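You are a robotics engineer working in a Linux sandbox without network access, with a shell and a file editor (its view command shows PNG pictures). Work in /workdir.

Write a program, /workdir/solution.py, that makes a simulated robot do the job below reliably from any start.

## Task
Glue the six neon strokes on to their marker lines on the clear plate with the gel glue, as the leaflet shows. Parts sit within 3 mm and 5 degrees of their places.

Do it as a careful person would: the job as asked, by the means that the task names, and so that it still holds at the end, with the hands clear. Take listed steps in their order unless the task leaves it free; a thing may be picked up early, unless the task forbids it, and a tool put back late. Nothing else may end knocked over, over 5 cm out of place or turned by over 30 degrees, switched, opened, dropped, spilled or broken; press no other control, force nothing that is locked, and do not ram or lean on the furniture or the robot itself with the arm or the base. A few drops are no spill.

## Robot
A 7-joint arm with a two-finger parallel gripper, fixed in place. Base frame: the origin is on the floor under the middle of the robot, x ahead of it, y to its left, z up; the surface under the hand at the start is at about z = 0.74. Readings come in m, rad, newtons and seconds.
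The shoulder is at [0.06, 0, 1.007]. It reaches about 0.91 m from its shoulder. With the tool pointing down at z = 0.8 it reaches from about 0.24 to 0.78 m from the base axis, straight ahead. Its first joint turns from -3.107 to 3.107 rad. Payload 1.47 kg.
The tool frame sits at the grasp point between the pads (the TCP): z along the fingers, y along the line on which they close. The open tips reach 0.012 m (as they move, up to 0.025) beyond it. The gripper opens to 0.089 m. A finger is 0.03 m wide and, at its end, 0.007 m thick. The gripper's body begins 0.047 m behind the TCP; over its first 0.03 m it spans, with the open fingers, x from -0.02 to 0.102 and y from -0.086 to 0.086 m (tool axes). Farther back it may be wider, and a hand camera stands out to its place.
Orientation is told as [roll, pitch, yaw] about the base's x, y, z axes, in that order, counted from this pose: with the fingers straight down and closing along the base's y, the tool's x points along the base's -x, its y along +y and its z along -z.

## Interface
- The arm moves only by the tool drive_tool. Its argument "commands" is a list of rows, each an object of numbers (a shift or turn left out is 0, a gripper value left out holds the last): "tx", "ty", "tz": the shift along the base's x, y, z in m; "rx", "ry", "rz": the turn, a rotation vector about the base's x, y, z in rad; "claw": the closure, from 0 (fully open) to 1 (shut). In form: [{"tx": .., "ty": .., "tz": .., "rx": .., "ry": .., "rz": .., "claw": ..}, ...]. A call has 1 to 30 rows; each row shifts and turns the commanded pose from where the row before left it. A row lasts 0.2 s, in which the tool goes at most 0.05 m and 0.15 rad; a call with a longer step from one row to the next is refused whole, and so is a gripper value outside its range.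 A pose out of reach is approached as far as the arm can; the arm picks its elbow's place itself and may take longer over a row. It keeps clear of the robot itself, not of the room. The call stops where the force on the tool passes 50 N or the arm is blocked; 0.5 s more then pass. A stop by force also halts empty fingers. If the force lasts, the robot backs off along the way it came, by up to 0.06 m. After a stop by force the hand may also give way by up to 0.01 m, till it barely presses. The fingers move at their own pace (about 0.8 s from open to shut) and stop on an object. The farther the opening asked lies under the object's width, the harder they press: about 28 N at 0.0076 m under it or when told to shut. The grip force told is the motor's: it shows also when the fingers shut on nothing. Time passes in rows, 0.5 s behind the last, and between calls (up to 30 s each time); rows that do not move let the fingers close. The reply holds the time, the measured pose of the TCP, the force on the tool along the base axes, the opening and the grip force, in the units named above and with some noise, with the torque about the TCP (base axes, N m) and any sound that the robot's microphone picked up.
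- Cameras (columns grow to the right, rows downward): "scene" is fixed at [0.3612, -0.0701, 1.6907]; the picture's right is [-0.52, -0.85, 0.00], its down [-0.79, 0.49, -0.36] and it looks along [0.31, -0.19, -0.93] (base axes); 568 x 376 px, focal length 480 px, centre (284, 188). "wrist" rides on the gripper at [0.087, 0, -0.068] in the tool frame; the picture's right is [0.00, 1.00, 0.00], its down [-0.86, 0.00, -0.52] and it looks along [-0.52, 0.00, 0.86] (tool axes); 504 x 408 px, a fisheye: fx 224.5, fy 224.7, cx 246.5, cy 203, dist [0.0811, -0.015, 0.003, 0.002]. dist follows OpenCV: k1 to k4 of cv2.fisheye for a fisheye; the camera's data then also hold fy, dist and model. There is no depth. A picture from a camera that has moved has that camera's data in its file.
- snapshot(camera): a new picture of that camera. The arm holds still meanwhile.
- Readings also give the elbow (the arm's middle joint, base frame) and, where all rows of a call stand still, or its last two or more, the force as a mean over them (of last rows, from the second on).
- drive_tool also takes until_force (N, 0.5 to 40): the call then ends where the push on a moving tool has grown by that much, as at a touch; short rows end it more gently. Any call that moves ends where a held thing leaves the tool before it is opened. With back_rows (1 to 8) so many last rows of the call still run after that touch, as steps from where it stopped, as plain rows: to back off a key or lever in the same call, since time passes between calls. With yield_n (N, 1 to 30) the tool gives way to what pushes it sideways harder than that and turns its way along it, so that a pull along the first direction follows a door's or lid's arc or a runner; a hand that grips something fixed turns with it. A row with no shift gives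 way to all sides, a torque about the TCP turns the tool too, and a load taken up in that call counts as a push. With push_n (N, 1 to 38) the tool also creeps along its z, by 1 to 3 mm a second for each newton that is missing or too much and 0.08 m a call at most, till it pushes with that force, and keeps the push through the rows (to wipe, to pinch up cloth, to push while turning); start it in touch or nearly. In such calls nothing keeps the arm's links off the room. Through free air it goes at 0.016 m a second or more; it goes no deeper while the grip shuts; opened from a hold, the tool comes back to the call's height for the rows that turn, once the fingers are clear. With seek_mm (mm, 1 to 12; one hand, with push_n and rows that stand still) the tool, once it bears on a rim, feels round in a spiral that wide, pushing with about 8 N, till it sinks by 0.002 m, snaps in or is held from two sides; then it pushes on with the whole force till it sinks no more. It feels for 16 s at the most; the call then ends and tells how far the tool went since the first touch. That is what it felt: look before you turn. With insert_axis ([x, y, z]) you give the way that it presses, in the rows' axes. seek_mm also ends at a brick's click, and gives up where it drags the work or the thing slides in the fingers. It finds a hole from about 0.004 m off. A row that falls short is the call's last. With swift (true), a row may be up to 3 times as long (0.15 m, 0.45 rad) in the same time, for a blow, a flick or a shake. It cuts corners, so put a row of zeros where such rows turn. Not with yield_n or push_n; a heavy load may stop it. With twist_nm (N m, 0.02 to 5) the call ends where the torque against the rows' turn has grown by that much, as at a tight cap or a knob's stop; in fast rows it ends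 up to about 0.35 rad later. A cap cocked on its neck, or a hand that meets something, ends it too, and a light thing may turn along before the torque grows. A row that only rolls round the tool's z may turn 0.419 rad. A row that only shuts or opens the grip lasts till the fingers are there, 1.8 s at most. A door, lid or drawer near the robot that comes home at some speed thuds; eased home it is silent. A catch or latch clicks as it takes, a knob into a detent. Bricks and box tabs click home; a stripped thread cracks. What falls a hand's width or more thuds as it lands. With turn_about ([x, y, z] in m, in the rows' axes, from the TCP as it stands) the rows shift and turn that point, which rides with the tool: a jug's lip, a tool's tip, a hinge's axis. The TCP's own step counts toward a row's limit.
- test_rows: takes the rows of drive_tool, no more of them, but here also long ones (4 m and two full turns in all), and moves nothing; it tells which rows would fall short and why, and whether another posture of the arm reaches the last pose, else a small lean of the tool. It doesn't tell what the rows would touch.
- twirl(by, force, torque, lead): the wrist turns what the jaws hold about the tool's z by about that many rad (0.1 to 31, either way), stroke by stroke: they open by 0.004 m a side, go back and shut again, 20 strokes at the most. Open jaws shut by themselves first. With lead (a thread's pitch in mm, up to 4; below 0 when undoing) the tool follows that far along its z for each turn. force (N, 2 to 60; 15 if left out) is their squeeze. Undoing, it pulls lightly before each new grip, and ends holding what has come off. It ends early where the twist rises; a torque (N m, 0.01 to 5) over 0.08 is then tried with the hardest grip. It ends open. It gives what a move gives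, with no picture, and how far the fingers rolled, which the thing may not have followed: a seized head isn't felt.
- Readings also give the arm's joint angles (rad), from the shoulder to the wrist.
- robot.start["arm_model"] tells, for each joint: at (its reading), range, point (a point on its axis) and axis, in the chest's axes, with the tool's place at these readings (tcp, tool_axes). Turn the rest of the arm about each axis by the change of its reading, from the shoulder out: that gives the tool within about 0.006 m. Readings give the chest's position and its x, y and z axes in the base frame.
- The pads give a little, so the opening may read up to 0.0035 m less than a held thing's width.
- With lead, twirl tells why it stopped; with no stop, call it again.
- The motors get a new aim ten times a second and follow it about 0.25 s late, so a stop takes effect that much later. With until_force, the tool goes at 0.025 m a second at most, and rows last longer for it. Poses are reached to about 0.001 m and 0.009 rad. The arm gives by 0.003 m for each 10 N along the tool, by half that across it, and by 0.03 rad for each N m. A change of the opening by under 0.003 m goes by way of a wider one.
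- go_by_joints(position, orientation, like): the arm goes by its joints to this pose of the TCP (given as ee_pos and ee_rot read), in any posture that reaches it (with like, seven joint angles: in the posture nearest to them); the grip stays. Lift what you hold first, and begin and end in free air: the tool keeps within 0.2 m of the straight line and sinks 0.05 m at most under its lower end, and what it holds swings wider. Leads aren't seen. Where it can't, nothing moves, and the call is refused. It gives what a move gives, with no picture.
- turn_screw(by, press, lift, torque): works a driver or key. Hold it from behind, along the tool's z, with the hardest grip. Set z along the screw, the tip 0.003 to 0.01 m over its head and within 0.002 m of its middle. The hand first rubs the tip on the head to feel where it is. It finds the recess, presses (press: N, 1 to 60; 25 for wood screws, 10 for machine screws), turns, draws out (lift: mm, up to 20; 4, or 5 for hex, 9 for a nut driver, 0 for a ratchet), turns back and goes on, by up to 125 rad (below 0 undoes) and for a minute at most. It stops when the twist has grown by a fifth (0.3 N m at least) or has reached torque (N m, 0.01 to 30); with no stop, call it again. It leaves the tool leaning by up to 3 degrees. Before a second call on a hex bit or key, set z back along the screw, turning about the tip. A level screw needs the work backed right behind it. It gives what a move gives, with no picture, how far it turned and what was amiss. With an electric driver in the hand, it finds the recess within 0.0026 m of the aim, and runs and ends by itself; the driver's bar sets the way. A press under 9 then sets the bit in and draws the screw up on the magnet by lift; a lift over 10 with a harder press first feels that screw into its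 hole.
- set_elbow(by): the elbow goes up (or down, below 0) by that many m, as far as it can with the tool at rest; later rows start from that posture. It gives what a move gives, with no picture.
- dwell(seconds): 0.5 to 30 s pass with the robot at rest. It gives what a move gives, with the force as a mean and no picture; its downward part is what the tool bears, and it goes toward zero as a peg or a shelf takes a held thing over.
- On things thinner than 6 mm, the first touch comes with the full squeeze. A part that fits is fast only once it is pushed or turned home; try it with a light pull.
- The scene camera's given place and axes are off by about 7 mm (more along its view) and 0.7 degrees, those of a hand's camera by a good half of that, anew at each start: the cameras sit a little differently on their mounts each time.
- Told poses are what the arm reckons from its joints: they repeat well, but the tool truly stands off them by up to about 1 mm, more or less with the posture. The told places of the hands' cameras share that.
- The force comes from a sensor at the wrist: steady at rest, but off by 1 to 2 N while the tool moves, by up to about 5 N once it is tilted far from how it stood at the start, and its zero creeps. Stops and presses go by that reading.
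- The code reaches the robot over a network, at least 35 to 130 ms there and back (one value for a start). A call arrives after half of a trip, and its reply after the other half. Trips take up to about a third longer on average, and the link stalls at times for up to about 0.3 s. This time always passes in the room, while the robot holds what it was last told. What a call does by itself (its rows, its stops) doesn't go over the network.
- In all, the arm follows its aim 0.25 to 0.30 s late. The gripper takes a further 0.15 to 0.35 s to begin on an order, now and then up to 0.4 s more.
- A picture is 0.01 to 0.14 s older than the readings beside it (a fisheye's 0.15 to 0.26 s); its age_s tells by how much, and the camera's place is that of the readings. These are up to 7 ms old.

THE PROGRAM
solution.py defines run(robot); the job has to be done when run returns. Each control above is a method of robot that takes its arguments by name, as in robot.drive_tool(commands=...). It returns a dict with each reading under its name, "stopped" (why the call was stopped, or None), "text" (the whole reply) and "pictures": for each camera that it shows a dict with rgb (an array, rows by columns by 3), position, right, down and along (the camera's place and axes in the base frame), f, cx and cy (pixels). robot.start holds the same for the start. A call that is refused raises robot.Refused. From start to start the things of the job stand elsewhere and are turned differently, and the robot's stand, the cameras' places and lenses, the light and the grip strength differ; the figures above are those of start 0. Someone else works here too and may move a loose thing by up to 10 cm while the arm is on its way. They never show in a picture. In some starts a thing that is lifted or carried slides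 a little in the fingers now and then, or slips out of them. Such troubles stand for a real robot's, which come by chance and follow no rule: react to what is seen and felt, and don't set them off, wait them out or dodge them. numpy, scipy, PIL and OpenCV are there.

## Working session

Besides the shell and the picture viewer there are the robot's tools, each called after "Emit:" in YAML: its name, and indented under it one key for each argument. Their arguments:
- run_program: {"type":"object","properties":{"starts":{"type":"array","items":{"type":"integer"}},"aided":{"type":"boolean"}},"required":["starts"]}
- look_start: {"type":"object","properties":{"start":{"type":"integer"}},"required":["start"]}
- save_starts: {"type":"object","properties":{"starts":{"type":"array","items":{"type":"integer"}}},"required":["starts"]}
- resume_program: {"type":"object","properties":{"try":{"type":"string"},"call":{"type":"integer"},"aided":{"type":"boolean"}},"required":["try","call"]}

Start 0 reads:
time_s: 0.0
ee_pos: [0.4793, -0.2358, 0.9968]
ee_rot: [0.0, 0.0, 0.002]
wrist_force: [0.0, 0.0, 0.0]
torque: [0.0, 0.0, 0.0]
opening: 0.0888
gripper_force: 0.1
joint angles: [-0.494, 0.019, -0.019, 1.934, 0.0, 1.189, 2.627]
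elbow: [0.1109, -0.0278, 1.2991]
chest position: [-0.0, 0.0001, 1.0072]
chest axes: [[1.0, 0.0004, 0.0], [-0.0004, 1.0, 0.0], [0.0, 0.0, 1.0]]
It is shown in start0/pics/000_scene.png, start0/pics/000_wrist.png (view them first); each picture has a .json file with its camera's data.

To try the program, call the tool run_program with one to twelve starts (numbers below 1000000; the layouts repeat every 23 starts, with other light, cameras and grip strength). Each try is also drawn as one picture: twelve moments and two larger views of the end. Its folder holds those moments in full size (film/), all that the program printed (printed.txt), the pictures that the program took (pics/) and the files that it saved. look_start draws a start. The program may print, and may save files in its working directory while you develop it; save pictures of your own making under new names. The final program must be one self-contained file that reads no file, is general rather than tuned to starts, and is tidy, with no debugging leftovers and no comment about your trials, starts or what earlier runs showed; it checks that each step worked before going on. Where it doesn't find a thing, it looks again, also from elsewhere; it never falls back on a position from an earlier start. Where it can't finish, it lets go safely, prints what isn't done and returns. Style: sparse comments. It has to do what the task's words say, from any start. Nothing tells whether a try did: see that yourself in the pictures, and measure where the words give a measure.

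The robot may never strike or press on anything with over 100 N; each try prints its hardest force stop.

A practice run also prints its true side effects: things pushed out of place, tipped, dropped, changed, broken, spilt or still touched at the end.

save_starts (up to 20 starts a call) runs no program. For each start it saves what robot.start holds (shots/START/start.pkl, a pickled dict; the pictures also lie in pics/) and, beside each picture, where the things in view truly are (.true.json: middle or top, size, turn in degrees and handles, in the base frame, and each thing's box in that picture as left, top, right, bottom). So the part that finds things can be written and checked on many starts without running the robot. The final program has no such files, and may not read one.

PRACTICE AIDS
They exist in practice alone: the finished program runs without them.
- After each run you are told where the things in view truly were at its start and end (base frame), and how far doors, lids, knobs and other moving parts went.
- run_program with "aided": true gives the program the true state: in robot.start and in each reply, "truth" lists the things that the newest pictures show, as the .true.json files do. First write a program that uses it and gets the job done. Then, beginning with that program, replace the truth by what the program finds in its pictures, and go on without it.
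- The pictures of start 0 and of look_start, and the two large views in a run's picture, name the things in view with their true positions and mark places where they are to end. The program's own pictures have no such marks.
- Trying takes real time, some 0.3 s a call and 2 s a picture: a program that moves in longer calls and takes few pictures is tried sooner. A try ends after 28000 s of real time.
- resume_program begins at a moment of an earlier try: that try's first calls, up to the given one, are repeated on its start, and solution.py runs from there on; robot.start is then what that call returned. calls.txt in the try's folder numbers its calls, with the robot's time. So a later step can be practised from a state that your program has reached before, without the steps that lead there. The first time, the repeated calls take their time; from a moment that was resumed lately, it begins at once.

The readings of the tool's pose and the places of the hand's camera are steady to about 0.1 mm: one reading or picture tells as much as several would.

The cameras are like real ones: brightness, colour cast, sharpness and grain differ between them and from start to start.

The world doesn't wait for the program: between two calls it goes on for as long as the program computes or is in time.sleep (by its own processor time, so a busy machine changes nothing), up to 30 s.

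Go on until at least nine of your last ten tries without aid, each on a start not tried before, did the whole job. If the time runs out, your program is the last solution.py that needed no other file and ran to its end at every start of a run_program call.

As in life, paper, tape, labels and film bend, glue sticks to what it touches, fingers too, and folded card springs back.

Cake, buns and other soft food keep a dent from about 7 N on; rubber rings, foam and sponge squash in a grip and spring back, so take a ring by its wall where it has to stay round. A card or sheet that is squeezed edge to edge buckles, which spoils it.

```bash
cd /workdir; ls -laR . | head -50; cat start0/pics/*.json; nproc; free -g; python3 -V
```

```text
.:
total 16
drwxr-xr-x  4 agent agent 4096 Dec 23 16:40 .
drwxr-xr-x 22 root  root  4096 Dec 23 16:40 ..
drwxr-xr-x  2 agent agent 4096 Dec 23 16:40 pics
drwxr-xr-x  3 agent agent 4096 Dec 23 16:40 start0

./pics:
total 8
drwxr-xr-x 2 agent agent 4096 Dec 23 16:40 .
drwxr-xr-x 4 agent agent 4096 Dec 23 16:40 ..

./start0:
total 12
drwxr-xr-x 3 agent agent 4096 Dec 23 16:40 .
drwxr-xr-x 4 agent agent 4096 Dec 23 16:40 ..
drwxr-xr-x 2 agent agent 4096 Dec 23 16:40 pics

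./start0/pics:
total 676
drwxr-xr-x 2 agent agent   4096 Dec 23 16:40 .
drwxr-xr-x 3 agent agent   4096 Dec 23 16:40 ..
-rw-r--r-- 1 agent agent    198 Jan  1  1970 000_scene.json
-rw-r--r-- 1 agent agent 375445 Jan  1  1970 000_scene.png
-rw-r--r-- 1 agent agent    269 Jan  1  1970 000_wrist.json
-rw-r--r-- 1 agent agent 298699 Jan  1  1970 000_wrist.png
{"position": [0.3612, -0.0701, 1.6907], "right": [-0.5245, -0.8514, 0.0], "down": [-0.7946, 0.4895, -0.3592], "along": [0.3059, -0.1884, -0.9333], "f": 479.8, "cx": 284.0, "cy": 188.0, "age_s": 0.1}{"position": [0.3918, -0.2363, 1.064], "right": [-0.0022, 1.0, -0.0003], "down": [0.8549, 0.0019, 0.5187], "along": [0.5187, 0.0009, -0.8549], "f": 224.5, "cx": 246.5, "cy": 203.0, "fy": 224.7, "dist": [0.0811, -0.015, 0.003, 0.002], "model": "fisheye", "age_s": 0.193}2
               total        used        free      shared  buff/cache   available
Mem:               3           0           3           0           0           3
Swap:              0           0           0
Python 3.13.15
```

View /workdir/start0/pics/000_scene.png

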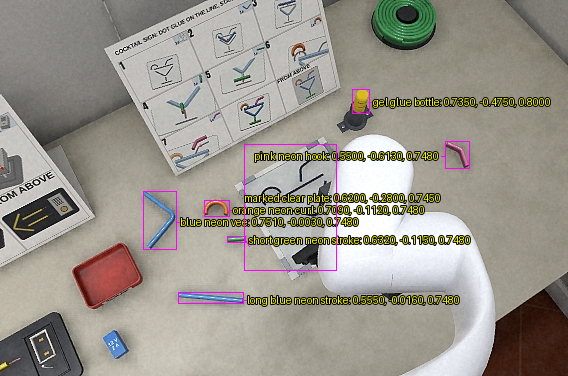

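View /workdir/start0/pics/000_wrist.png

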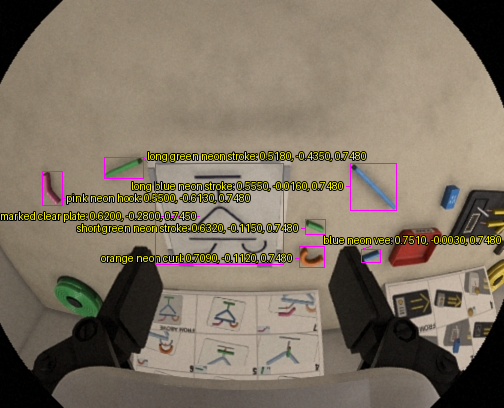

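Emit:
save_starts:
  starts: [0,1,2,3,4,5,6,7,8,9,10,11]

```text
shots/0: start.pkl, pics/000_scene.true.json, pics/000_wrist.true.json
shots/1: start.pkl, pics/000_scene.true.json, pics/000_wrist.true.json
shots/2: start.pkl, pics/000_scene.true.json, pics/000_wrist.true.json
shots/3: start.pkl, pics/000_scene.true.json, pics/000_wrist.true.json
shots/4: start.pkl, pics/000_scene.true.json, pics/000_wrist.true.json
shots/5: start.pkl, pics/000_scene.true.json, pics/000_wrist.true.json
shots/6: start.pkl, pics/000_scene.true.json, pics/000_wrist.true.json
shots/7: start.pkl, pics/000_scene.true.json, pics/000_wrist.true.json
shots/8: start.pkl, pics/000_scene.true.json, pics/000_wrist.true.json
shots/9: start.pkl, pics/000_scene.true.json, pics/000_wrist.true.json
shots/10: start.pkl, pics/000_scene.true.json, pics/000_wrist.true.json
shots/11: start.pkl, pics/000_scene.true.json, pics/000_wrist.true.json
```

```bash
cd /workdir; ls -R shots/0; cat shots/0/pics/*.true.json; python3 -c "
import pickle
d=pickle.load(open('shots/0/start.pkl','rb'))
for k,v in d.items():
    if k=='pictures':
        for c,p in v.items(): print(c,{a:(b if a!='rgb' else b.shape) for a,b in p.items()})
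    else: print(k,v)
"
python3 -c "
from PIL import Image
im=Image.open('shots/0/pics/000_scene.png');im.resize((im.width*3,im.height*3),Image.LANCZOS).save('/tmp/a.png')
im=Image.open('shots/0/pics/000_wrist.png');im.resize((im.width*3,im.height*3),Image.LANCZOS).save('/tmp/b.png')
"
```

```text
shots/0:
pics
start.pkl

shots/0/pics:
000_scene.json
000_scene.png
000_scene.true.json
000_wrist.json
000_wrist.png
000_wrist.true.json
{"time_s": 0.0, "things": [{"name": "blue neon vee", "centre": [0.751, -0.003, 0.748], "size": [0.122, 0.06, 0.016], "yaw": -22.0, "tilt": 0, "foot_top_z": [0.74, 0.756], "box": [143, 191, 176, 249]}, {"name": "long blue neon stroke", "centre": [0.555, -0.016, 0.748], "size": [0.124, 0.008, 0.016], "yaw": 54.0, "tilt": 0, "foot_top_z": [0.74, 0.756], "box": [178, 292, 243, 303]}, {"name": "short green neon stroke", "centre": [0.632, -0.115, 0.748], "size": [0.008, 0.034, 0.016], "yaw": 154.0, "tilt": 0, "foot_top_z": [0.74, 0.756], "box": [227, 236, 245, 242]}, {"name": "long green neon stroke", "centre": [0.518, -0.435, 0.748], "size": [0.072, 0.008, 0.016], "yaw": 108.0, "tilt": 0, "foot_top_z": [0.74, 0.756]}, {"name": "orange neon curl", "centre": [0.709, -0.112, 0.748], "size": [0.05, 0.035, 0.016], "yaw": -132.0, "tilt": 0, "foot_top_z": [0.74, 0.756], "box": [204, 200, 229, 216]}, {"name": "pink neon hook", "centre": [0.55, -0.613, 0.748], "size": [0.058, 0.04, 0.016], "yaw": 150.0, "tilt": 0, "foot_top_z": [0.74, 0.756], "box": [445, 141, 469, 168]}, {"name": "marked clear plate", "centre": [0.62, -0.28, 0.745], "size": [0.2, 0.21, 0.004], "yaw": -90.0, "tilt": 0, "foot_top_z": [0.743, 0.747], "box": [244, 144, 336, 270]}, {"name": "gel glue bottle", "centre": [0.735, -0.475, 0.8], "size": [0.026, 0.026, 0.097], "yaw": -90.0, "tilt": 0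, "foot_top_z": [0.752, 0.849], "box": [352, 89, 369, 113]}]}{"time_s": 0.0, "things": [{"name": "blue neon vee", "centre": [0.751, -0.003, 0.748], "size": [0.122, 0.06, 0.016], "yaw": -22.0, "tilt": 0, "foot_top_z": [0.74, 0.756], "box": [361, 249, 380, 262]}, {"name": "long blue neon stroke", "centre": [0.555, -0.016, 0.748], "size": [0.124, 0.008, 0.016], "yaw": 54.0, "tilt": 0, "foot_top_z": [0.74, 0.756], "box": [350, 163, 396, 210]}, {"name": "short green neon stroke", "centre": [0.632, -0.115, 0.748], "size": [0.008, 0.034, 0.016], "yaw": 154.0, "tilt": 0, "foot_top_z": [0.74, 0.756], "box": [305, 219, 325, 234]}, {"name": "long green neon stroke", "centre": [0.518, -0.435, 0.748], "size": [0.072, 0.008, 0.016], "yaw": 108.0, "tilt": 0, "foot_top_z": [0.74, 0.756], "box": [104, 157, 143, 178]}, {"name": "orange neon curl", "centre": [0.709, -0.112, 0.748], "size": [0.05, 0.035, 0.016], "yaw": -132.0, "tilt": 0, "foot_top_z": [0.74, 0.756], "box": [299, 246, 324, 267]}, {"name": "pink neon hook", "centre": [0.55, -0.613, 0.748], "size": [0.058, 0.04, 0.016], "yaw": 150.0, "tilt": 0, "foot_top_z": [0.74, 0.756], "box": [42, 171, 62, 205]}, {"name": "marked clear plate", "centre": [0.62, -0.28, 0.745], "size": [0.2, 0.21, 0.004], "yaw": -90.0, "tilt": 0, "foot_top_z": [0.743, 0.747], "box": [155, 163, 283, 264]}, {"name": "gel glue bottle", "centre": [0.735, -0.475, 0.8], "size": [0.026, 0.026, 0.097], "yaw": -90.0, "tilt": 0, "foot_top_z": [0.752, 0.849]}]}stopped None
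text time_s: 0.0
ee_pos: [0.4793, -0.2358, 0.9968]
ee_rot: [0.0, 0.0, 0.002]
wrist_force: [0.0, 0.0, 0.0]
torque: [0.0, 0.0, 0.0]
opening: 0.0888
gripper_force: 0.1
joint angles: [-0.494, 0.019, -0.019, 1.934, 0.0, 1.189, 2.627]
elbow: [0.1109, -0.0278, 1.2991]
chest position: [-0.0, 0.0001, 1.0072]
chest axes: [[1.0, 0.0004, 0.0], [-0.0004, 1.0, 0.0], [0.0, 0.0, 1.0]]
time_s 0.0
ee_pos [0.4793, -0.2358, 0.9968]
ee_rot [0.0, 0.0, 0.002]
wrist_force [0.0, 0.0, 0.0]
torque [0.0, 0.0, 0.0]
opening 0.0888
gripper_force 0.1
joint angles [-0.494, 0.019, -0.019, 1.934, 0.0, 1.189, 2.627]
elbow [0.1109, -0.0278, 1.2991]
chest position [-0.0, 0.0001, 1.0072]
chest axes [[1.0, 0.0004, 0.0], [-0.0004, 1.0, 0.0], [0.0, 0.0, 1.0]]
scene {'position': array([ 0.3612, -0.0701,  1.6907]), 'right': array([-0.5245, -0.8514,  0.    ]), 'down': array([-0.7946,  0.4895, -0.3592]), 'along': array([ 0.3059, -0.1884, -0.9333]), 'f': 479.8, 'cx': 284.0, 'cy': 188.0, 'age_s': 0.1, 'rgb': (376, 568, 3)}
wrist {'position': array([ 0.3918, -0.2363,  1.064 ]), 'right': array([-2.2e-03,  1.0e+00, -3.0e-04]), 'down': array([0.8549, 0.0019, 0.5187]), 'along': array([ 0.5187,  0.0009, -0.8549]), 'f': 224.5, 'cx': 246.5, 'cy': 203.0, 'fy': 224.7, 'dist': array([ 0.0811, -0.015 ,  0.003 ,  0.002 ]), 'model': 'fisheye', 'age_s': 0.193, 'rgb': (408, 504, 3)}
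arm_model {'at': [-0.49375, 0.01885, -0.0192, 1.93313, 0.0, 1.18874, 2.62759], 'range': [[-3.05433, 3.05433], [-2.02458, 2.05949], [-3.05433, 3.05433], [-0.05236, 3.15905], [-3.05433, 3.05433], [-1.65806, 3.10669], [-3.05433, 3.05433]], 'point': [[0.06, 0.0, 0.0], [0.06, 0.0, 0.0], [0.0649, -0.0026, 0.2929], [0.1106, -0.0284, 0.292], [0.4127, -0.1985, 0.2365], [0.4127, -0.1985, 0.2365], [0.479, -0.2359, 0.1396]], 'axis': [[0.0, 0.0, 1.0], [0.4739, 0.8806, 0.0], [0.0166, -0.0089, 0.9998], [0.4907, 0.8713, -0.0004], [0.8088, -0.4556, -0.3719], [0.4907, 0.8713, -0.0004], [0.0006, -0.0008, -1.0]], 'slides': [False, False, False, False, False, False, False], 'tcp': [0.4791, -0.236, -0.0102], 'tool_axes': [[-1.0, -0.0012, -0.0006], [-0.0012, 1.0, -0.0008], [0.0006, -0.0008, -1.0]]}
```

View /tmp/a.png

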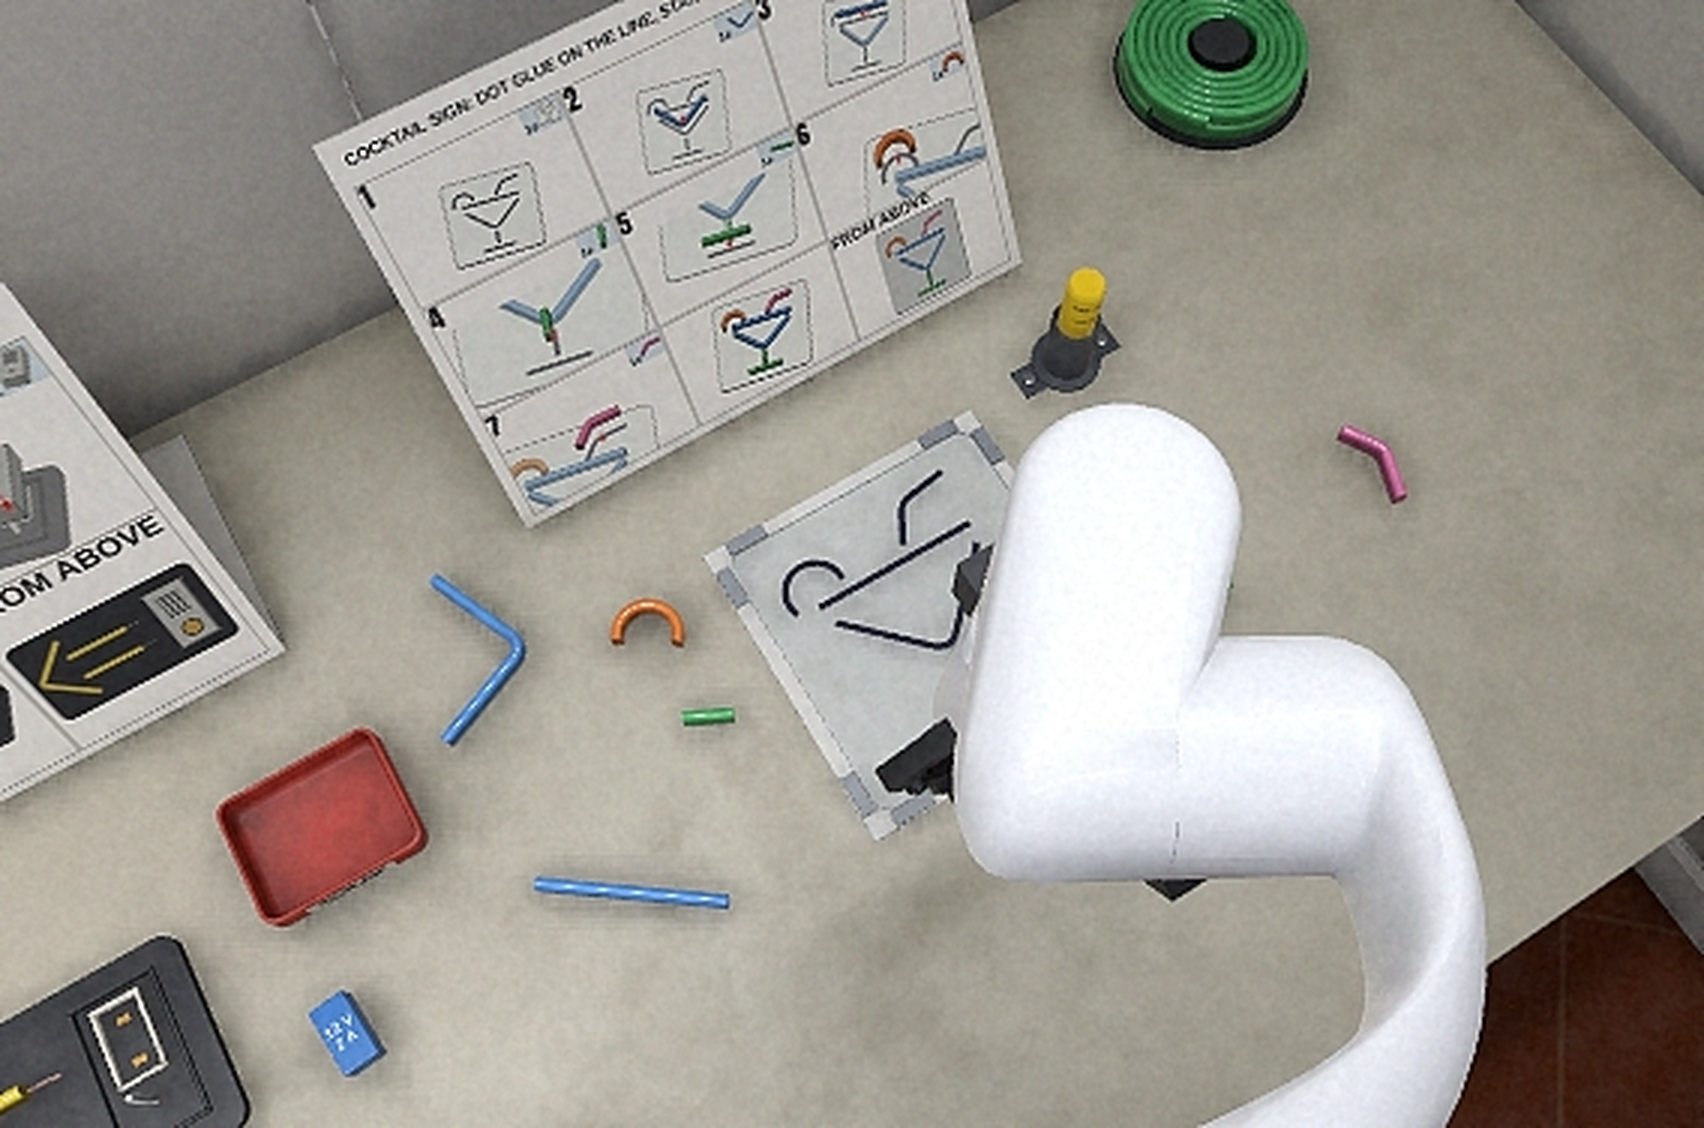

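View /tmp/b.png

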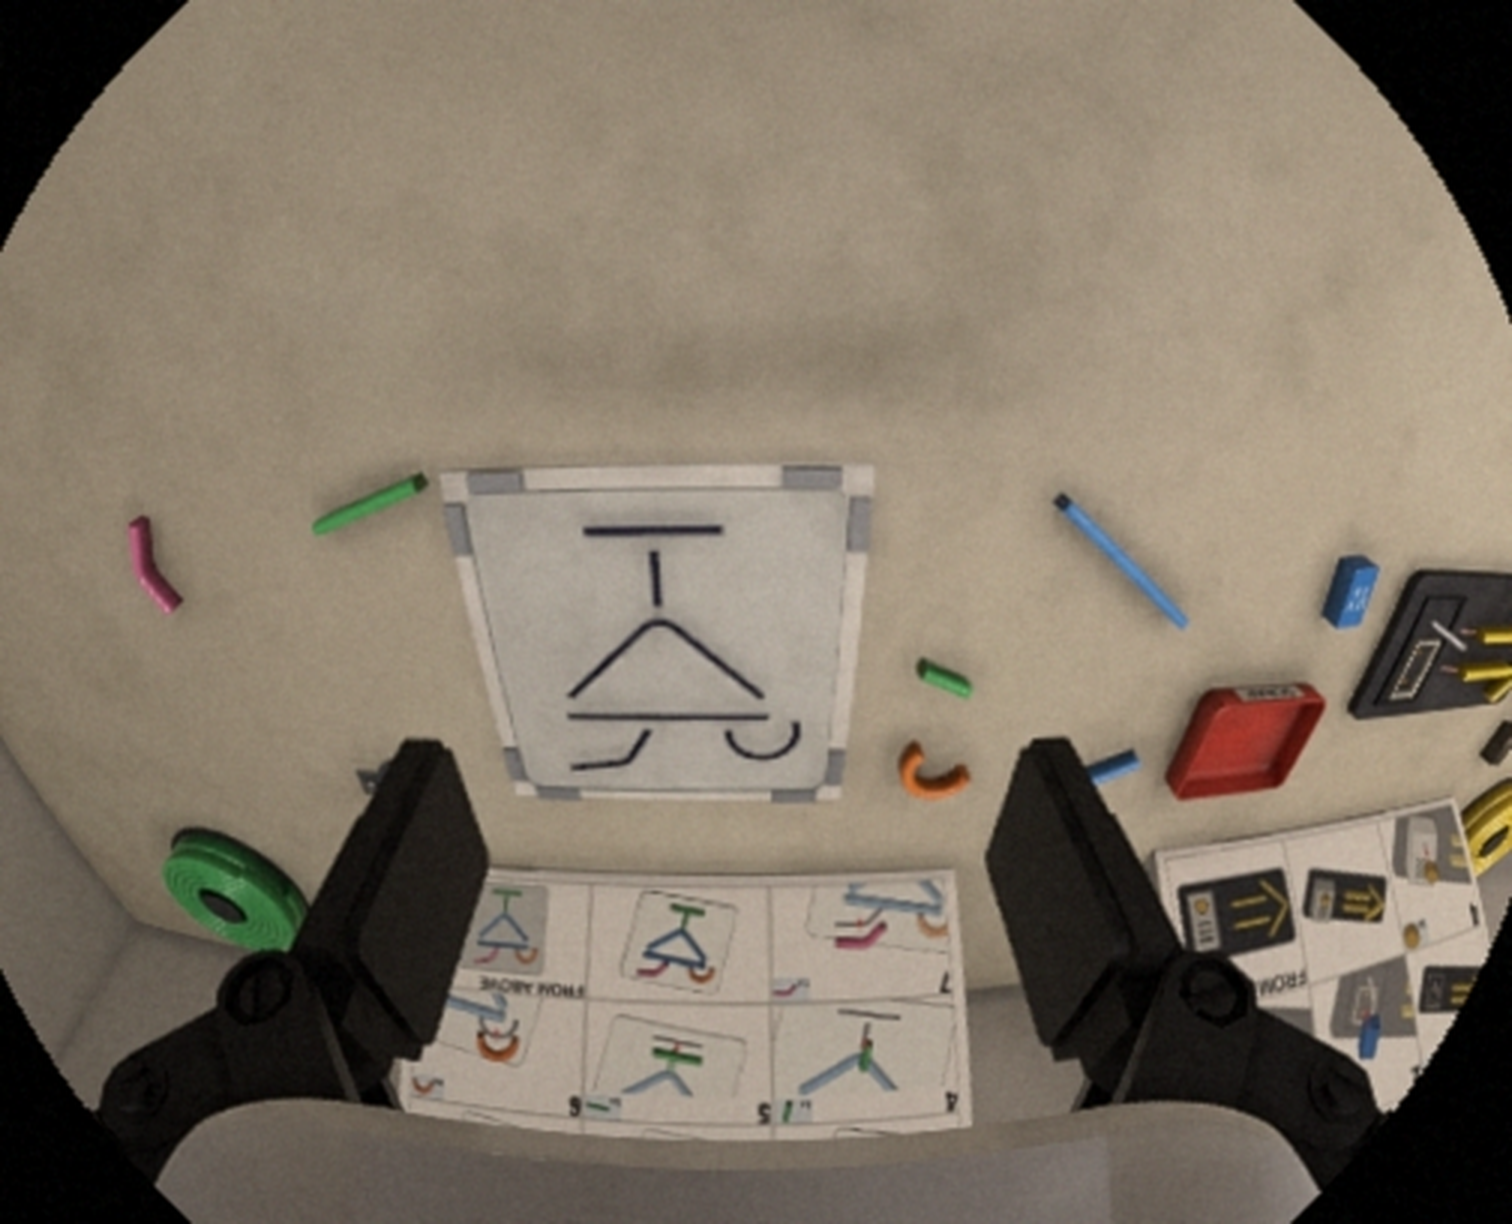

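Emit:
save_starts:
  starts: [12,13,14,15,16,17,18,19,20,21,22]

```text
shots/12: start.pkl, pics/000_scene.true.json, pics/000_wrist.true.json
shots/13: start.pkl, pics/000_scene.true.json, pics/000_wrist.true.json
shots/14: start.pkl, pics/000_scene.true.json, pics/000_wrist.true.json
shots/15: start.pkl, pics/000_scene.true.json, pics/000_wrist.true.json
shots/16: start.pkl, pics/000_scene.true.json, pics/000_wrist.true.json
shots/17: start.pkl, pics/000_scene.true.json, pics/000_wrist.true.json
shots/18: start.pkl, pics/000_scene.true.json, pics/000_wrist.true.json
shots/19: start.pkl, pics/000_scene.true.json, pics/000_wrist.true.json
shots/20: start.pkl, pics/000_scene.true.json, pics/000_wrist.true.json
shots/21: start.pkl, pics/000_scene.true.json, pics/000_wrist.true.json
shots/22: start.pkl, pics/000_scene.true.json, pics/000_wrist.true.json
```

```bash
cd /workdir; python3 -c "
from PIL import Image
for k in range(2):
  W=Image.new('RGB',(568*3,376*4))
  for i in range(12):
    s=k*12+i
    if s>22: break
    im=Image.open(f'shots/{s}/pics/000_scene.png');W.paste(im,((i%3)*568,(i//3)*376))
  W.save(f'/tmp/m{k}.png')
"
python3 - <<E
import json,pickle
for s in range(23):
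    d=pickle.load(open(f'shots/{s}/start.pkl','rb'))
    T={}
    for c in ['scene','wrist']:
        for t in json.load(open(f'shots/{s}/pics/000_{c}.true.json'))['things']: T[t['name']]=t
    print(s,d['ee_pos'],d['ee_rot'],d['chest position'], d['pictures']['scene']['position'],d['pictures']['scene']['rgb'].shape,d['pictures']['wrist']['rgb'].shape,d['pictures']['wrist']['f'])
    for n,t in T.items(): print('    ',n,t['centre'],t['size'],t['yaw'],t['tilt'])
E
```

```text
0 [0.4793, -0.2358, 0.9968] [0.0, 0.0, 0.002] [-0.0, 0.0001, 1.0072] [ 0.3612 -0.0701  1.6907] (376, 568, 3) (408, 504, 3) 224.5
     blue neon vee [0.751, -0.003, 0.748] [0.122, 0.06, 0.016] -22.0 0
     long blue neon stroke [0.555, -0.016, 0.748] [0.124, 0.008, 0.016] 54.0 0
     short green neon stroke [0.632, -0.115, 0.748] [0.008, 0.034, 0.016] 154.0 0
     long green neon stroke [0.518, -0.435, 0.748] [0.072, 0.008, 0.016] 108.0 0
     orange neon curl [0.709, -0.112, 0.748] [0.05, 0.035, 0.016] -132.0 0
     pink neon hook [0.55, -0.613, 0.748] [0.058, 0.04, 0.016] 150.0 0
     marked clear plate [0.62, -0.28, 0.745] [0.2, 0.21, 0.004] -90.0 0
     gel glue bottle [0.735, -0.475, 0.8] [0.026, 0.026, 0.097] -90.0 0
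1 [0.4643, -0.264, 0.9891] [0.0, 0.0, 0.0] [0.0, -0.0, 1.0069] [ 0.5178 -0.0546  1.7682] (376, 568, 3) (408, 504, 3) 224.5
     blue neon vee [0.734, 0.098, 0.748] [0.122, 0.06, 0.016] 23.0 0
     long blue neon stroke [0.884, -0.039, 0.748] [0.124, 0.008, 0.016] -104.0 0
     short green neon stroke [0.557, -0.001, 0.748] [0.008, 0.034, 0.016] 132.0 0
     long green neon stroke [0.54, -0.266, 0.748] [0.072, 0.008, 0.016] 64.0 0
     orange neon curl [0.706, 0.216, 0.748] [0.05, 0.035, 0.016] -75.0 0
     pink neon hook [0.707, -0.296, 0.748] [0.058, 0.04, 0.016] -122.0 0
     marked clear plate [0.72, -0.13, 0.745] [0.2, 0.21, 0.004] -90.0 0
     gel glue bottle [0.835, -0.325, 0.8] [0.026, 0.026, 0.097] -90.0 0
2 [0.4419, -0.1374, 1.0143] [0.002, 0.002, 0.003] [-0.0, 0.0001, 1.0071] [0.3429 0.024  1.7122] (376, 568, 3) (408, 504, 3) 224.5
     blue neon vee [0.683, 0.091, 0.748] [0.122, 0.06, 0.016] 148.0 0
     long blue neon stroke [0.464, 0.025, 0.748] [0.124, 0.008, 0.016] -80.0 0
     short green neon stroke [0.465, -0.401, 0.748] [0.008, 0.034, 0.016] -41.0 0
     long green neon stroke [0.713, -0.223, 0.748] [0.072, 0.008, 0.016] 76.0 0
     orange neon curl [0.705, -0.02, 0.748] [0.05, 0.035, 0.016] 92.0 0
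     pink neon hook [0.608, -0.427, 0.748] [0.058, 0.04, 0.016] 27.0 0
     marked clear plate [0.57, -0.18, 0.745] [0.2, 0.21, 0.004] -90.0 0
     gel glue bottle [0.685, -0.375, 0.8] [0.026, 0.026, 0.097] -90.0 0
3 [0.457, 0.0758, 1.0316] [0.0, 0.0, 0.0] [-0.0001, -0.0001, 1.0071] [ 0.2538 -0.3242  1.6768] (376, 568, 3) (408, 504, 3) 224.5
     blue neon vee [0.534, 0.034, 0.748] [0.122, 0.06, 0.016] -55.0 0
     long blue neon stroke [0.374, -0.029, 0.748] [0.124, 0.008, 0.016] 79.0 0
     short green neon stroke [0.544, -0.068, 0.748] [0.008, 0.034, 0.016] -152.0 0
     long green neon stroke [0.633, -0.464, 0.748] [0.072, 0.008, 0.016] -75.0 0
     orange neon curl [0.684, 0.013, 0.748] [0.05, 0.035, 0.016] -63.0 0
     pink neon hook [0.553, -0.497, 0.748] [0.058, 0.04, 0.016] -34.0 0
     new module [0.52, 0.225, 0.749] [0.024, 0.046, 0.019] -84.0 0
     scrap tray [0.645, 0.185, 0.752] [0.11, 0.09, 0.024] -90.0 0
     marked clear plate [0.57, -0.23, 0.745] [0.2, 0.21, 0.004] -90.0 0
4 [0.46, -0.0522, 1.0689] [0.0, 0.0, 0.002] [0.0, 0.0001, 1.007] [ 0.2243 -0.1852  2.0664] (376, 568, 3) (408, 504, 3) 224.5
     blue neon vee [0.64, 0.157, 0.748] [0.122, 0.06, 0.016] -96.0 0
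     long blue neon stroke [0.408, 0.112, 0.748] [0.124, 0.008, 0.016] -98.0 0
     short green neon stroke [0.431, -0.224, 0.748] [0.008, 0.034, 0.016] 68.0 0
     long green neon stroke [0.405, -0.057, 0.748] [0.072, 0.008, 0.016] 64.0 0
     orange neon curl [0.723, 0.171, 0.748] [0.05, 0.035, 0.016] -25.0 0
     pink neon hook [0.736, -0.055, 0.748] [0.058, 0.04, 0.016] 91.0 0
     marked clear plate [0.57, -0.08, 0.745] [0.2, 0.21, 0.004] -90.0 0
     gel glue bottle [0.685, -0.275, 0.8] [0.026, 0.026, 0.097] -90.0 0
5 [0.4311, 0.3153, 1.0656] [0.0, 0.0, 0.0] [-0.0001, -0.0001, 1.0069] [ 0.3268 -0.2039  1.8556] (376, 568, 3) (408, 504, 3) 224.5
     blue neon vee [0.626, 0.016, 0.748] [0.122, 0.06, 0.016] 84.0 0
     long blue neon stroke [0.37, -0.082, 0.748] [0.124, 0.008, 0.016] -3.0 0
     short green neon stroke [0.425, -0.178, 0.748] [0.008, 0.034, 0.016] -116.0 0
     long green neon stroke [0.708, -0.503, 0.748] [0.072, 0.008, 0.016] -8.0 0
     orange neon curl [0.701, 0.046, 0.748] [0.05, 0.035, 0.016] -98.0 0
     pink neon hook [0.416, -0.393, 0.748] [0.058, 0.04, 0.016] 85.0 0
     new module [0.57, 0.275, 0.749] [0.024, 0.046, 0.019] -84.0 0
     arrow sign board [0.62, 0.465, 0.763] [0.24, 0.132, 0.047] -90.0 0
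     scrap tray [0.695, 0.235, 0.752] [0.11, 0.09, 0.024] -90.0 0
6 [0.4193, -0.2232, 1.044] [-0.002, 0.003, 0.002] [0.0001, 0.0002, 1.0071] [0.2377 0.1088 1.7612] (376, 568, 3) (408, 504, 3) 224.5
     blue neon vee [0.601, 0.115, 0.748] [0.122, 0.06, 0.016] 159.0 0
     long blue neon stroke [0.341, 0.055, 0.748] [0.124, 0.008, 0.016] 152.0 0
     short green neon stroke [0.405, -0.174, 0.748] [0.008, 0.034, 0.016] 122.0 0
     long green neon stroke [0.69, -0.403, 0.748] [0.072, 0.008, 0.016] -24.0 0
     orange neon curl [0.404, 0.194, 0.748] [0.05, 0.035, 0.016] -62.0 0
     pink neon hook [0.421, -0.258, 0.748] [0.058, 0.04, 0.016] -96.0 0
     gel glue bottle [0.685, -0.275, 0.8] [0.026, 0.026, 0.097] -90.0 0
     marked clear plate [0.57, -0.08, 0.745] [0.2, 0.21, 0.004] -90.0 0
7 [0.452, 0.2846, 0.9973] [0.0, 0.0, 0.002] [-0.0001, -0.0, 1.007] [ 0.3081 -0.245   1.7963] (376, 568, 3) (408, 504, 3) 224.5
     blue neon vee [0.645, 0.041, 0.748] [0.122, 0.06, 0.016] 128.0 0
     long blue neon stroke [0.46, -0.025, 0.748] [0.124, 0.008, 0.016] 33.0 0
     short green neon stroke [0.576, -0.073, 0.748] [0.008, 0.034, 0.016] -49.0 0
     long green neon stroke [0.512, -0.513, 0.748] [0.072, 0.008, 0.016] -102.0 0
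     orange neon curl [0.416, 0.061, 0.748] [0.05, 0.035, 0.016] -95.0 0
     pink neon hook [0.387, -0.198, 0.748] [0.058, 0.04, 0.016] 9.0 0
     new module [0.52, 0.225, 0.749] [0.024, 0.046, 0.019] -84.0 0
     arrow sign board [0.57, 0.415, 0.763] [0.24, 0.132, 0.047] -90.0 0
     scrap tray [0.645, 0.185, 0.752] [0.11, 0.09, 0.024] -90.0 0
     grey hood [0.585, 0.605, 0.754] [0.048, 0.092, 0.028] -86.0 0
8 [0.3183, 0.3371, 1.0622] [0.0, 0.0, 0.0] [-0.0001, -0.0001, 1.0071] [ 0.1516 -0.5824  1.4637] (376, 568, 3) (408, 504, 3) 224.5
     blue neon vee [0.623, 0.117, 0.748] [0.122, 0.06, 0.016] 107.0 0
     long blue neon stroke [0.507, 0.149, 0.748] [0.124, 0.008, 0.016] 120.0 0
     short green neon stroke [0.696, 0.02, 0.748] [0.008, 0.034, 0.016] 118.0 0
     long green neon stroke [0.61, -0.318, 0.748] [0.072, 0.008, 0.016] 130.0 0
     orange neon curl [0.775, 0.124, 0.748] [0.05, 0.035, 0.016] 85.0 0
     pink neon hook [0.526, -0.319, 0.748] [0.058, 0.04, 0.016] -35.0 0
     new module [0.57, 0.325, 0.749] [0.024, 0.046, 0.019] -84.0 0
9 [0.4946, -0.0472, 1.0747] [0.0, 0.002, -0.002] [-0.0, 0.0001, 1.007] [0.3601 0.1121 1.7485] (376, 568, 3) (408, 504, 3) 224.5
     blue neon vee [0.563, 0.334, 0.748] [0.122, 0.06, 0.016] 89.0 0
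     long blue neon stroke [0.399, 0.377, 0.748] [0.124, 0.008, 0.016] 7.0 0
     short green neon stroke [0.724, -0.066, 0.748] [0.008, 0.034, 0.016] 67.0 0
     long green neon stroke [0.599, -0.184, 0.748] [0.072, 0.008, 0.016] 43.0 0
     orange neon curl [0.38, 0.223, 0.748] [0.05, 0.035, 0.016] 33.0 0
     pink neon hook [0.428, -0.171, 0.748] [0.058, 0.04, 0.016] -81.0 0
     gel glue bottle [0.685, -0.125, 0.8] [0.026, 0.026, 0.097] -90.0 0
     marked clear plate [0.57, 0.07, 0.745] [0.2, 0.21, 0.004] -90.0 0
10 [0.4661, 0.1605, 1.0646] [0.0, 0.0, 0.0] [-0.0, 0.0001, 1.0069] [ 0.167  -0.2962  2.0801] (376, 568, 3) (408, 504, 3) 224.5
     blue neon vee [0.494, 0.079, 0.748] [0.122, 0.06, 0.016] 55.0 0
     long blue neon stroke [0.392, -0.088, 0.748] [0.124, 0.008, 0.016] -56.0 0
     short green neon stroke [0.391, -0.333, 0.748] [0.008, 0.034, 0.016] -38.0 0
     long green neon stroke [0.533, -0.513, 0.748] [0.072, 0.008, 0.016] -11.0 0
     orange neon curl [0.64, 0.051, 0.748] [0.05, 0.035, 0.016] -131.0 0
     pink neon hook [0.581, -0.388, 0.748] [0.058, 0.04, 0.016] 47.0 0
     new module [0.52, 0.275, 0.749] [0.024, 0.046, 0.019] -84.0 0
     scrap tray [0.645, 0.235, 0.752] [0.11, 0.09, 0.024] -90.0 0
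11 [0.4304, -0.3156, 1.0569] [0.0, 0.0, 0.001] [-0.0, 0.0001, 1.0069] [ 0.3785 -0.1253  1.7253] (376, 568, 3) (408, 504, 3) 224.5
     blue neon vee [0.623, 0.076, 0.748] [0.122, 0.06, 0.016] 177.0 0
     long blue neon stroke [0.391, -0.084, 0.748] [0.124, 0.008, 0.016] 133.0 0
     short green neon stroke [0.565, -0.36, 0.748] [0.008, 0.034, 0.016] 75.0 0
     long green neon stroke [0.462, -0.282, 0.748] [0.072, 0.008, 0.016] 33.0 0
     orange neon curl [0.751, 0.152, 0.748] [0.05, 0.035, 0.016] 84.0 0
     pink neon hook [0.654, -0.275, 0.748] [0.058, 0.04, 0.016] -178.0 0
     gel glue bottle [0.735, -0.325, 0.8] [0.026, 0.026, 0.097] -90.0 0
     marked clear plate [0.62, -0.13, 0.745] [0.2, 0.21, 0.004] -90.0 0
12 [0.461, 0.0451, 1.0404] [0.002, -0.002, 0.0] [0.0002, 0.0, 1.007] [ 0.312  -0.485   2.0569] (376, 568, 3) (408, 504, 3) 224.5
     blue neon vee [0.683, 0.136, 0.748] [0.122, 0.06, 0.016] 75.0 0
     long blue neon stroke [0.461, -0.125, 0.748] [0.124, 0.008, 0.016] -56.0 0
     short green neon stroke [0.463, -0.198, 0.748] [0.008, 0.034, 0.016] -91.0 0
     long green neon stroke [0.682, -0.431, 0.748] [0.072, 0.008, 0.016] -176.0 0
     orange neon curl [0.497, 0.078, 0.748] [0.05, 0.035, 0.016] 51.0 0
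     pink neon hook [0.591, -0.409, 0.748] [0.058, 0.04, 0.016] -142.0 0
     marked clear plate [0.67, -0.13, 0.745] [0.2, 0.21, 0.004] -90.0 0
     new module [0.62, 0.325, 0.749] [0.024, 0.046, 0.019] -84.0 0
13 [0.3638, 0.1373, 0.9892] [0.0, -0.002, 0.002] [-0.0001, 0.0001, 1.007] [ 0.2952 -0.3648  1.6668] (376, 568, 3) (408, 504, 3) 224.5
     blue neon vee [0.502, 0.131, 0.748] [0.122, 0.06, 0.016] -166.0 0
     long blue neon stroke [0.334, -0.067, 0.748] [0.124, 0.008, 0.016] 22.0 0
     short green neon stroke [0.727, -0.283, 0.748] [0.008, 0.034, 0.016] -148.0 0
     long green neon stroke [0.499, -0.398, 0.748] [0.072, 0.008, 0.016] 27.0 0
     orange neon curl [0.59, -0.015, 0.748] [0.05, 0.035, 0.016] -38.0 0
     pink neon hook [0.371, -0.22, 0.748] [0.058, 0.04, 0.016] -85.0 0
     new module [0.52, 0.275, 0.749] [0.024, 0.046, 0.019] -84.0 0
     scrap tray [0.645, 0.235, 0.752] [0.11, 0.09, 0.024] -90.0 0
14 [0.4624, 0.0313, 0.9883] [0.001, 0.0, -0.006] [0.0, 0.0001, 1.007] [0.2649 0.0839 1.7641] (376, 568, 3) (408, 504, 3) 224.5
     blue neon vee [0.407, 0.291, 0.748] [0.122, 0.06, 0.016] 88.0 0
     long blue neon stroke [0.398, 0.042, 0.748] [0.124, 0.008, 0.016] 82.0 0
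     short green neon stroke [0.707, -0.201, 0.748] [0.008, 0.034, 0.016] -97.0 0
     long green neon stroke [0.365, -0.069, 0.748] [0.072, 0.008, 0.016] -159.0 0
     orange neon curl [0.626, 0.303, 0.748] [0.05, 0.035, 0.016] -160.0 0
     pink neon hook [0.473, -0.101, 0.748] [0.058, 0.04, 0.016] -157.0 0
     marked clear plate [0.57, 0.07, 0.745] [0.2, 0.21, 0.004] -90.0 0
     gel glue bottle [0.685, -0.125, 0.8] [0.026, 0.026, 0.097] -90.0 0
     cocktail sign leaflet [0.839, 0.055, 0.873] [0.42, 0.193, 0.265] -95.0 0
15 [0.4504, -0.1072, 1.0579] [0.0, 0.0, 0.002] [0.0, -0.0, 1.0068] [ 0.3546 -0.5377  1.7012] (376, 568, 3) (408, 504, 3) 224.5
     blue neon vee [0.58, 0.011, 0.748] [0.122, 0.06, 0.016] -151.0 0
     long blue neon stroke [0.472, -0.031, 0.748] [0.124, 0.008, 0.016] 89.0 0
     short green neon stroke [0.387, -0.46, 0.748] [0.008, 0.034, 0.016] 60.0 0
     long green neon stroke [0.424, -0.327, 0.748] [0.072, 0.008, 0.016] -54.0 0
     orange neon curl [0.71, -0.057, 0.748] [0.05, 0.035, 0.016] -55.0 0
     pink neon hook [0.589, -0.487, 0.748] [0.058, 0.04, 0.016] 115.0 0
     marked clear plate [0.57, -0.23, 0.745] [0.2, 0.21, 0.004] -90.0 0
16 [0.4313, 0.3148, 1.0087] [0.0, 0.002, 0.0] [0.0, 0.0001, 1.007] [ 0.2314 -0.0252  1.7571] (376, 568, 3) (408, 504, 3) 224.5
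     blue neon vee [0.736, 0.151, 0.748] [0.122, 0.06, 0.016] -158.0 0
     long blue neon stroke [0.454, 0.142, 0.748] [0.124, 0.008, 0.016] -1.0 0
     short green neon stroke [0.439, -0.168, 0.748] [0.008, 0.034, 0.016] -162.0 0
     long green neon stroke [0.411, 0.006, 0.748] [0.072, 0.008, 0.016] 150.0 0
     orange neon curl [0.778, 0.044, 0.748] [0.05, 0.035, 0.016] 73.0 0
     pink neon hook [0.634, -0.392, 0.748] [0.058, 0.04, 0.016] -124.0 0
     new module [0.57, 0.375, 0.749] [0.024, 0.046, 0.019] -84.0 0
     scrap tray [0.695, 0.335, 0.752] [0.11, 0.09, 0.024] -90.0 0
     arrow sign board [0.62, 0.565, 0.763] [0.24, 0.132, 0.047] -90.0 0
17 [0.3417, -0.3455, 0.9838] [0.002, 0.0, 0.0] [-0.0001, -0.0001, 1.0071] [0.2102 0.0248 1.7119] (376, 568, 3) (408, 504, 3) 224.5
     blue neon vee [0.531, 0.087, 0.748] [0.122, 0.06, 0.016] 92.0 0
     long blue neon stroke [0.398, 0.098, 0.748] [0.124, 0.008, 0.016] 3.0 0
     short green neon stroke [0.403, -0.115, 0.748] [0.008, 0.034, 0.016] -160.0 0
     long green neon stroke [0.722, -0.206, 0.748] [0.072, 0.008, 0.016] -28.0 0
     orange neon curl [0.726, 0.131, 0.748] [0.05, 0.035, 0.016] 142.0 0
     pink neon hook [0.573, -0.341, 0.748] [0.058, 0.04, 0.016] 19.0 0
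     gel glue bottle [0.685, -0.325, 0.8] [0.026, 0.026, 0.097] -90.0 0
     marked clear plate [0.57, -0.13, 0.745] [0.2, 0.21, 0.004] -90.0 0
18 [0.4375, -0.2421, 1.0484] [-0.002, -0.002, 0.002] [0.0, 0.0002, 1.007] [ 0.411  -0.2617  1.7037] (376, 568, 3) (408, 504, 3) 224.5
     blue neon vee [0.65, 0.049, 0.748] [0.122, 0.06, 0.016] -108.0 0
     long blue neon stroke [0.469, 0.044, 0.748] [0.124, 0.008, 0.016] -118.0 0
     short green neon stroke [0.589, -0.379, 0.748] [0.008, 0.034, 0.016] 125.0 0
     long green neon stroke [0.474, -0.384, 0.748] [0.072, 0.008, 0.016] -85.0 0
     orange neon curl [0.755, -0.013, 0.748] [0.05, 0.035, 0.016] 118.0 0
     pink neon hook [0.666, -0.448, 0.748] [0.058, 0.04, 0.016] 122.0 0
     marked clear plate [0.62, -0.18, 0.745] [0.2, 0.21, 0.004] -90.0 0
     gel glue bottle [0.735, -0.375, 0.8] [0.026, 0.026, 0.097] -90.0 0
19 [0.4476, 0.0407, 1.0604] [0.0, 0.0, 0.001] [0.0, 0.0001, 1.007] [ 0.3819 -0.2897  1.6747] (376, 568, 3) (408, 504, 3) 224.5
     blue neon vee [0.596, 0.108, 0.748] [0.122, 0.06, 0.016] 22.0 0
     long blue neon stroke [0.311, -0.08, 0.748] [0.124, 0.008, 0.016] 101.0 0
     short green neon stroke [0.561, -0.32, 0.748] [0.008, 0.034, 0.016] 170.0 0
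     long green neon stroke [0.335, -0.286, 0.748] [0.072, 0.008, 0.016] -49.0 0
     orange neon curl [0.754, 0.116, 0.748] [0.05, 0.035, 0.016] 170.0 0
     pink neon hook [0.732, -0.111, 0.748] [0.058, 0.04, 0.016] -95.0 0
     marked clear plate [0.57, -0.13, 0.745] [0.2, 0.21, 0.004] -90.0 0
     new module [0.52, 0.325, 0.749] [0.024, 0.046, 0.019] -84.0 0
     scrap tray [0.645, 0.285, 0.752] [0.11, 0.09, 0.024] -90.0 0
20 [0.4369, 0.0052, 1.0064] [-0.002, -0.002, 0.0] [-0.0, -0.0, 1.0069] [ 0.1949 -0.6423  2.0656] (376, 568, 3) (408, 504, 3) 224.5
     blue neon vee [0.631, 0.022, 0.748] [0.122, 0.06, 0.016] 83.0 0
     long blue neon stroke [0.724, 0.056, 0.748] [0.124, 0.008, 0.016] -69.0 0
     short green neon stroke [0.327, -0.438, 0.748] [0.008, 0.034, 0.016] -1.0 0
     long green neon stroke [0.609, -0.393, 0.748] [0.072, 0.008, 0.016] -167.0 0
     orange neon curl [0.534, -0.045, 0.748] [0.05, 0.035, 0.016] -122.0 0
     pink neon hook [0.529, -0.496, 0.748] [0.058, 0.04, 0.016] 159.0 0
     new module [0.52, 0.225, 0.749] [0.024, 0.046, 0.019] -84.0 0
     marked clear plate [0.57, -0.23, 0.745] [0.2, 0.21, 0.004] -90.0 0
     scrap tray [0.645, 0.185, 0.752] [0.11, 0.09, 0.024] -90.0 0
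21 [0.4504, -0.1063, 0.9874] [0.0, 0.0, 0.002] [0.0, -0.0001, 1.0069] [ 0.1658 -0.5265  1.5638] (376, 568, 3) (408, 504, 3) 224.5
     blue neon vee [0.579, 0.237, 0.748] [0.122, 0.06, 0.016] -96.0 0
     long blue neon stroke [0.45, 0.166, 0.748] [0.124, 0.008, 0.016] 26.0 0
     short green neon stroke [0.432, 0.041, 0.748] [0.008, 0.034, 0.016] 39.0 0
     long green neon stroke [0.569, -0.314, 0.748] [0.072, 0.008, 0.016] -55.0 0
     orange neon curl [0.782, 0.261, 0.748] [0.05, 0.035, 0.016] 119.0 0
     pink neon hook [0.476, -0.317, 0.748] [0.058, 0.04, 0.016] 6.0 0
     marked clear plate [0.57, -0.03, 0.745] [0.2, 0.21, 0.004] -90.0 0
     gel glue bottle [0.685, -0.225, 0.8] [0.026, 0.026, 0.097] -90.0 0
     cocktail sign leaflet [0.841, -0.087, 0.873] [0.42, 0.193, 0.265] -90.0 0
22 [0.4592, -0.0584, 1.0136] [0.0, 0.0, 0.002] [-0.0, 0.0, 1.0069] [0.2424 0.1162 2.0183] (376, 568, 3) (408, 504, 3) 224.5
     blue neon vee [0.579, 0.155, 0.748] [0.122, 0.06, 0.016] 165.0 0
     long blue neon stroke [0.413, 0.058, 0.748] [0.124, 0.008, 0.016] -26.0 0
     short green neon stroke [0.516, -0.355, 0.748] [0.008, 0.034, 0.016] 13.0 0
     long green neon stroke [0.417, -0.296, 0.748] [0.072, 0.008, 0.016] -159.0 0
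     orange neon curl [0.592, 0.05, 0.748] [0.05, 0.035, 0.016] -37.0 0
     pink neon hook [0.595, -0.357, 0.748] [0.058, 0.04, 0.016] -111.0 0
     marked clear plate [0.57, -0.13, 0.745] [0.2, 0.21, 0.004] -90.0 0
     gel glue bottle [0.685, -0.325, 0.8] [0.026, 0.026, 0.097] -90.0 0
     cocktail sign leaflet [0.838, -0.045, 0.873] [0.42, 0.193, 0.265] -97.0 0
```

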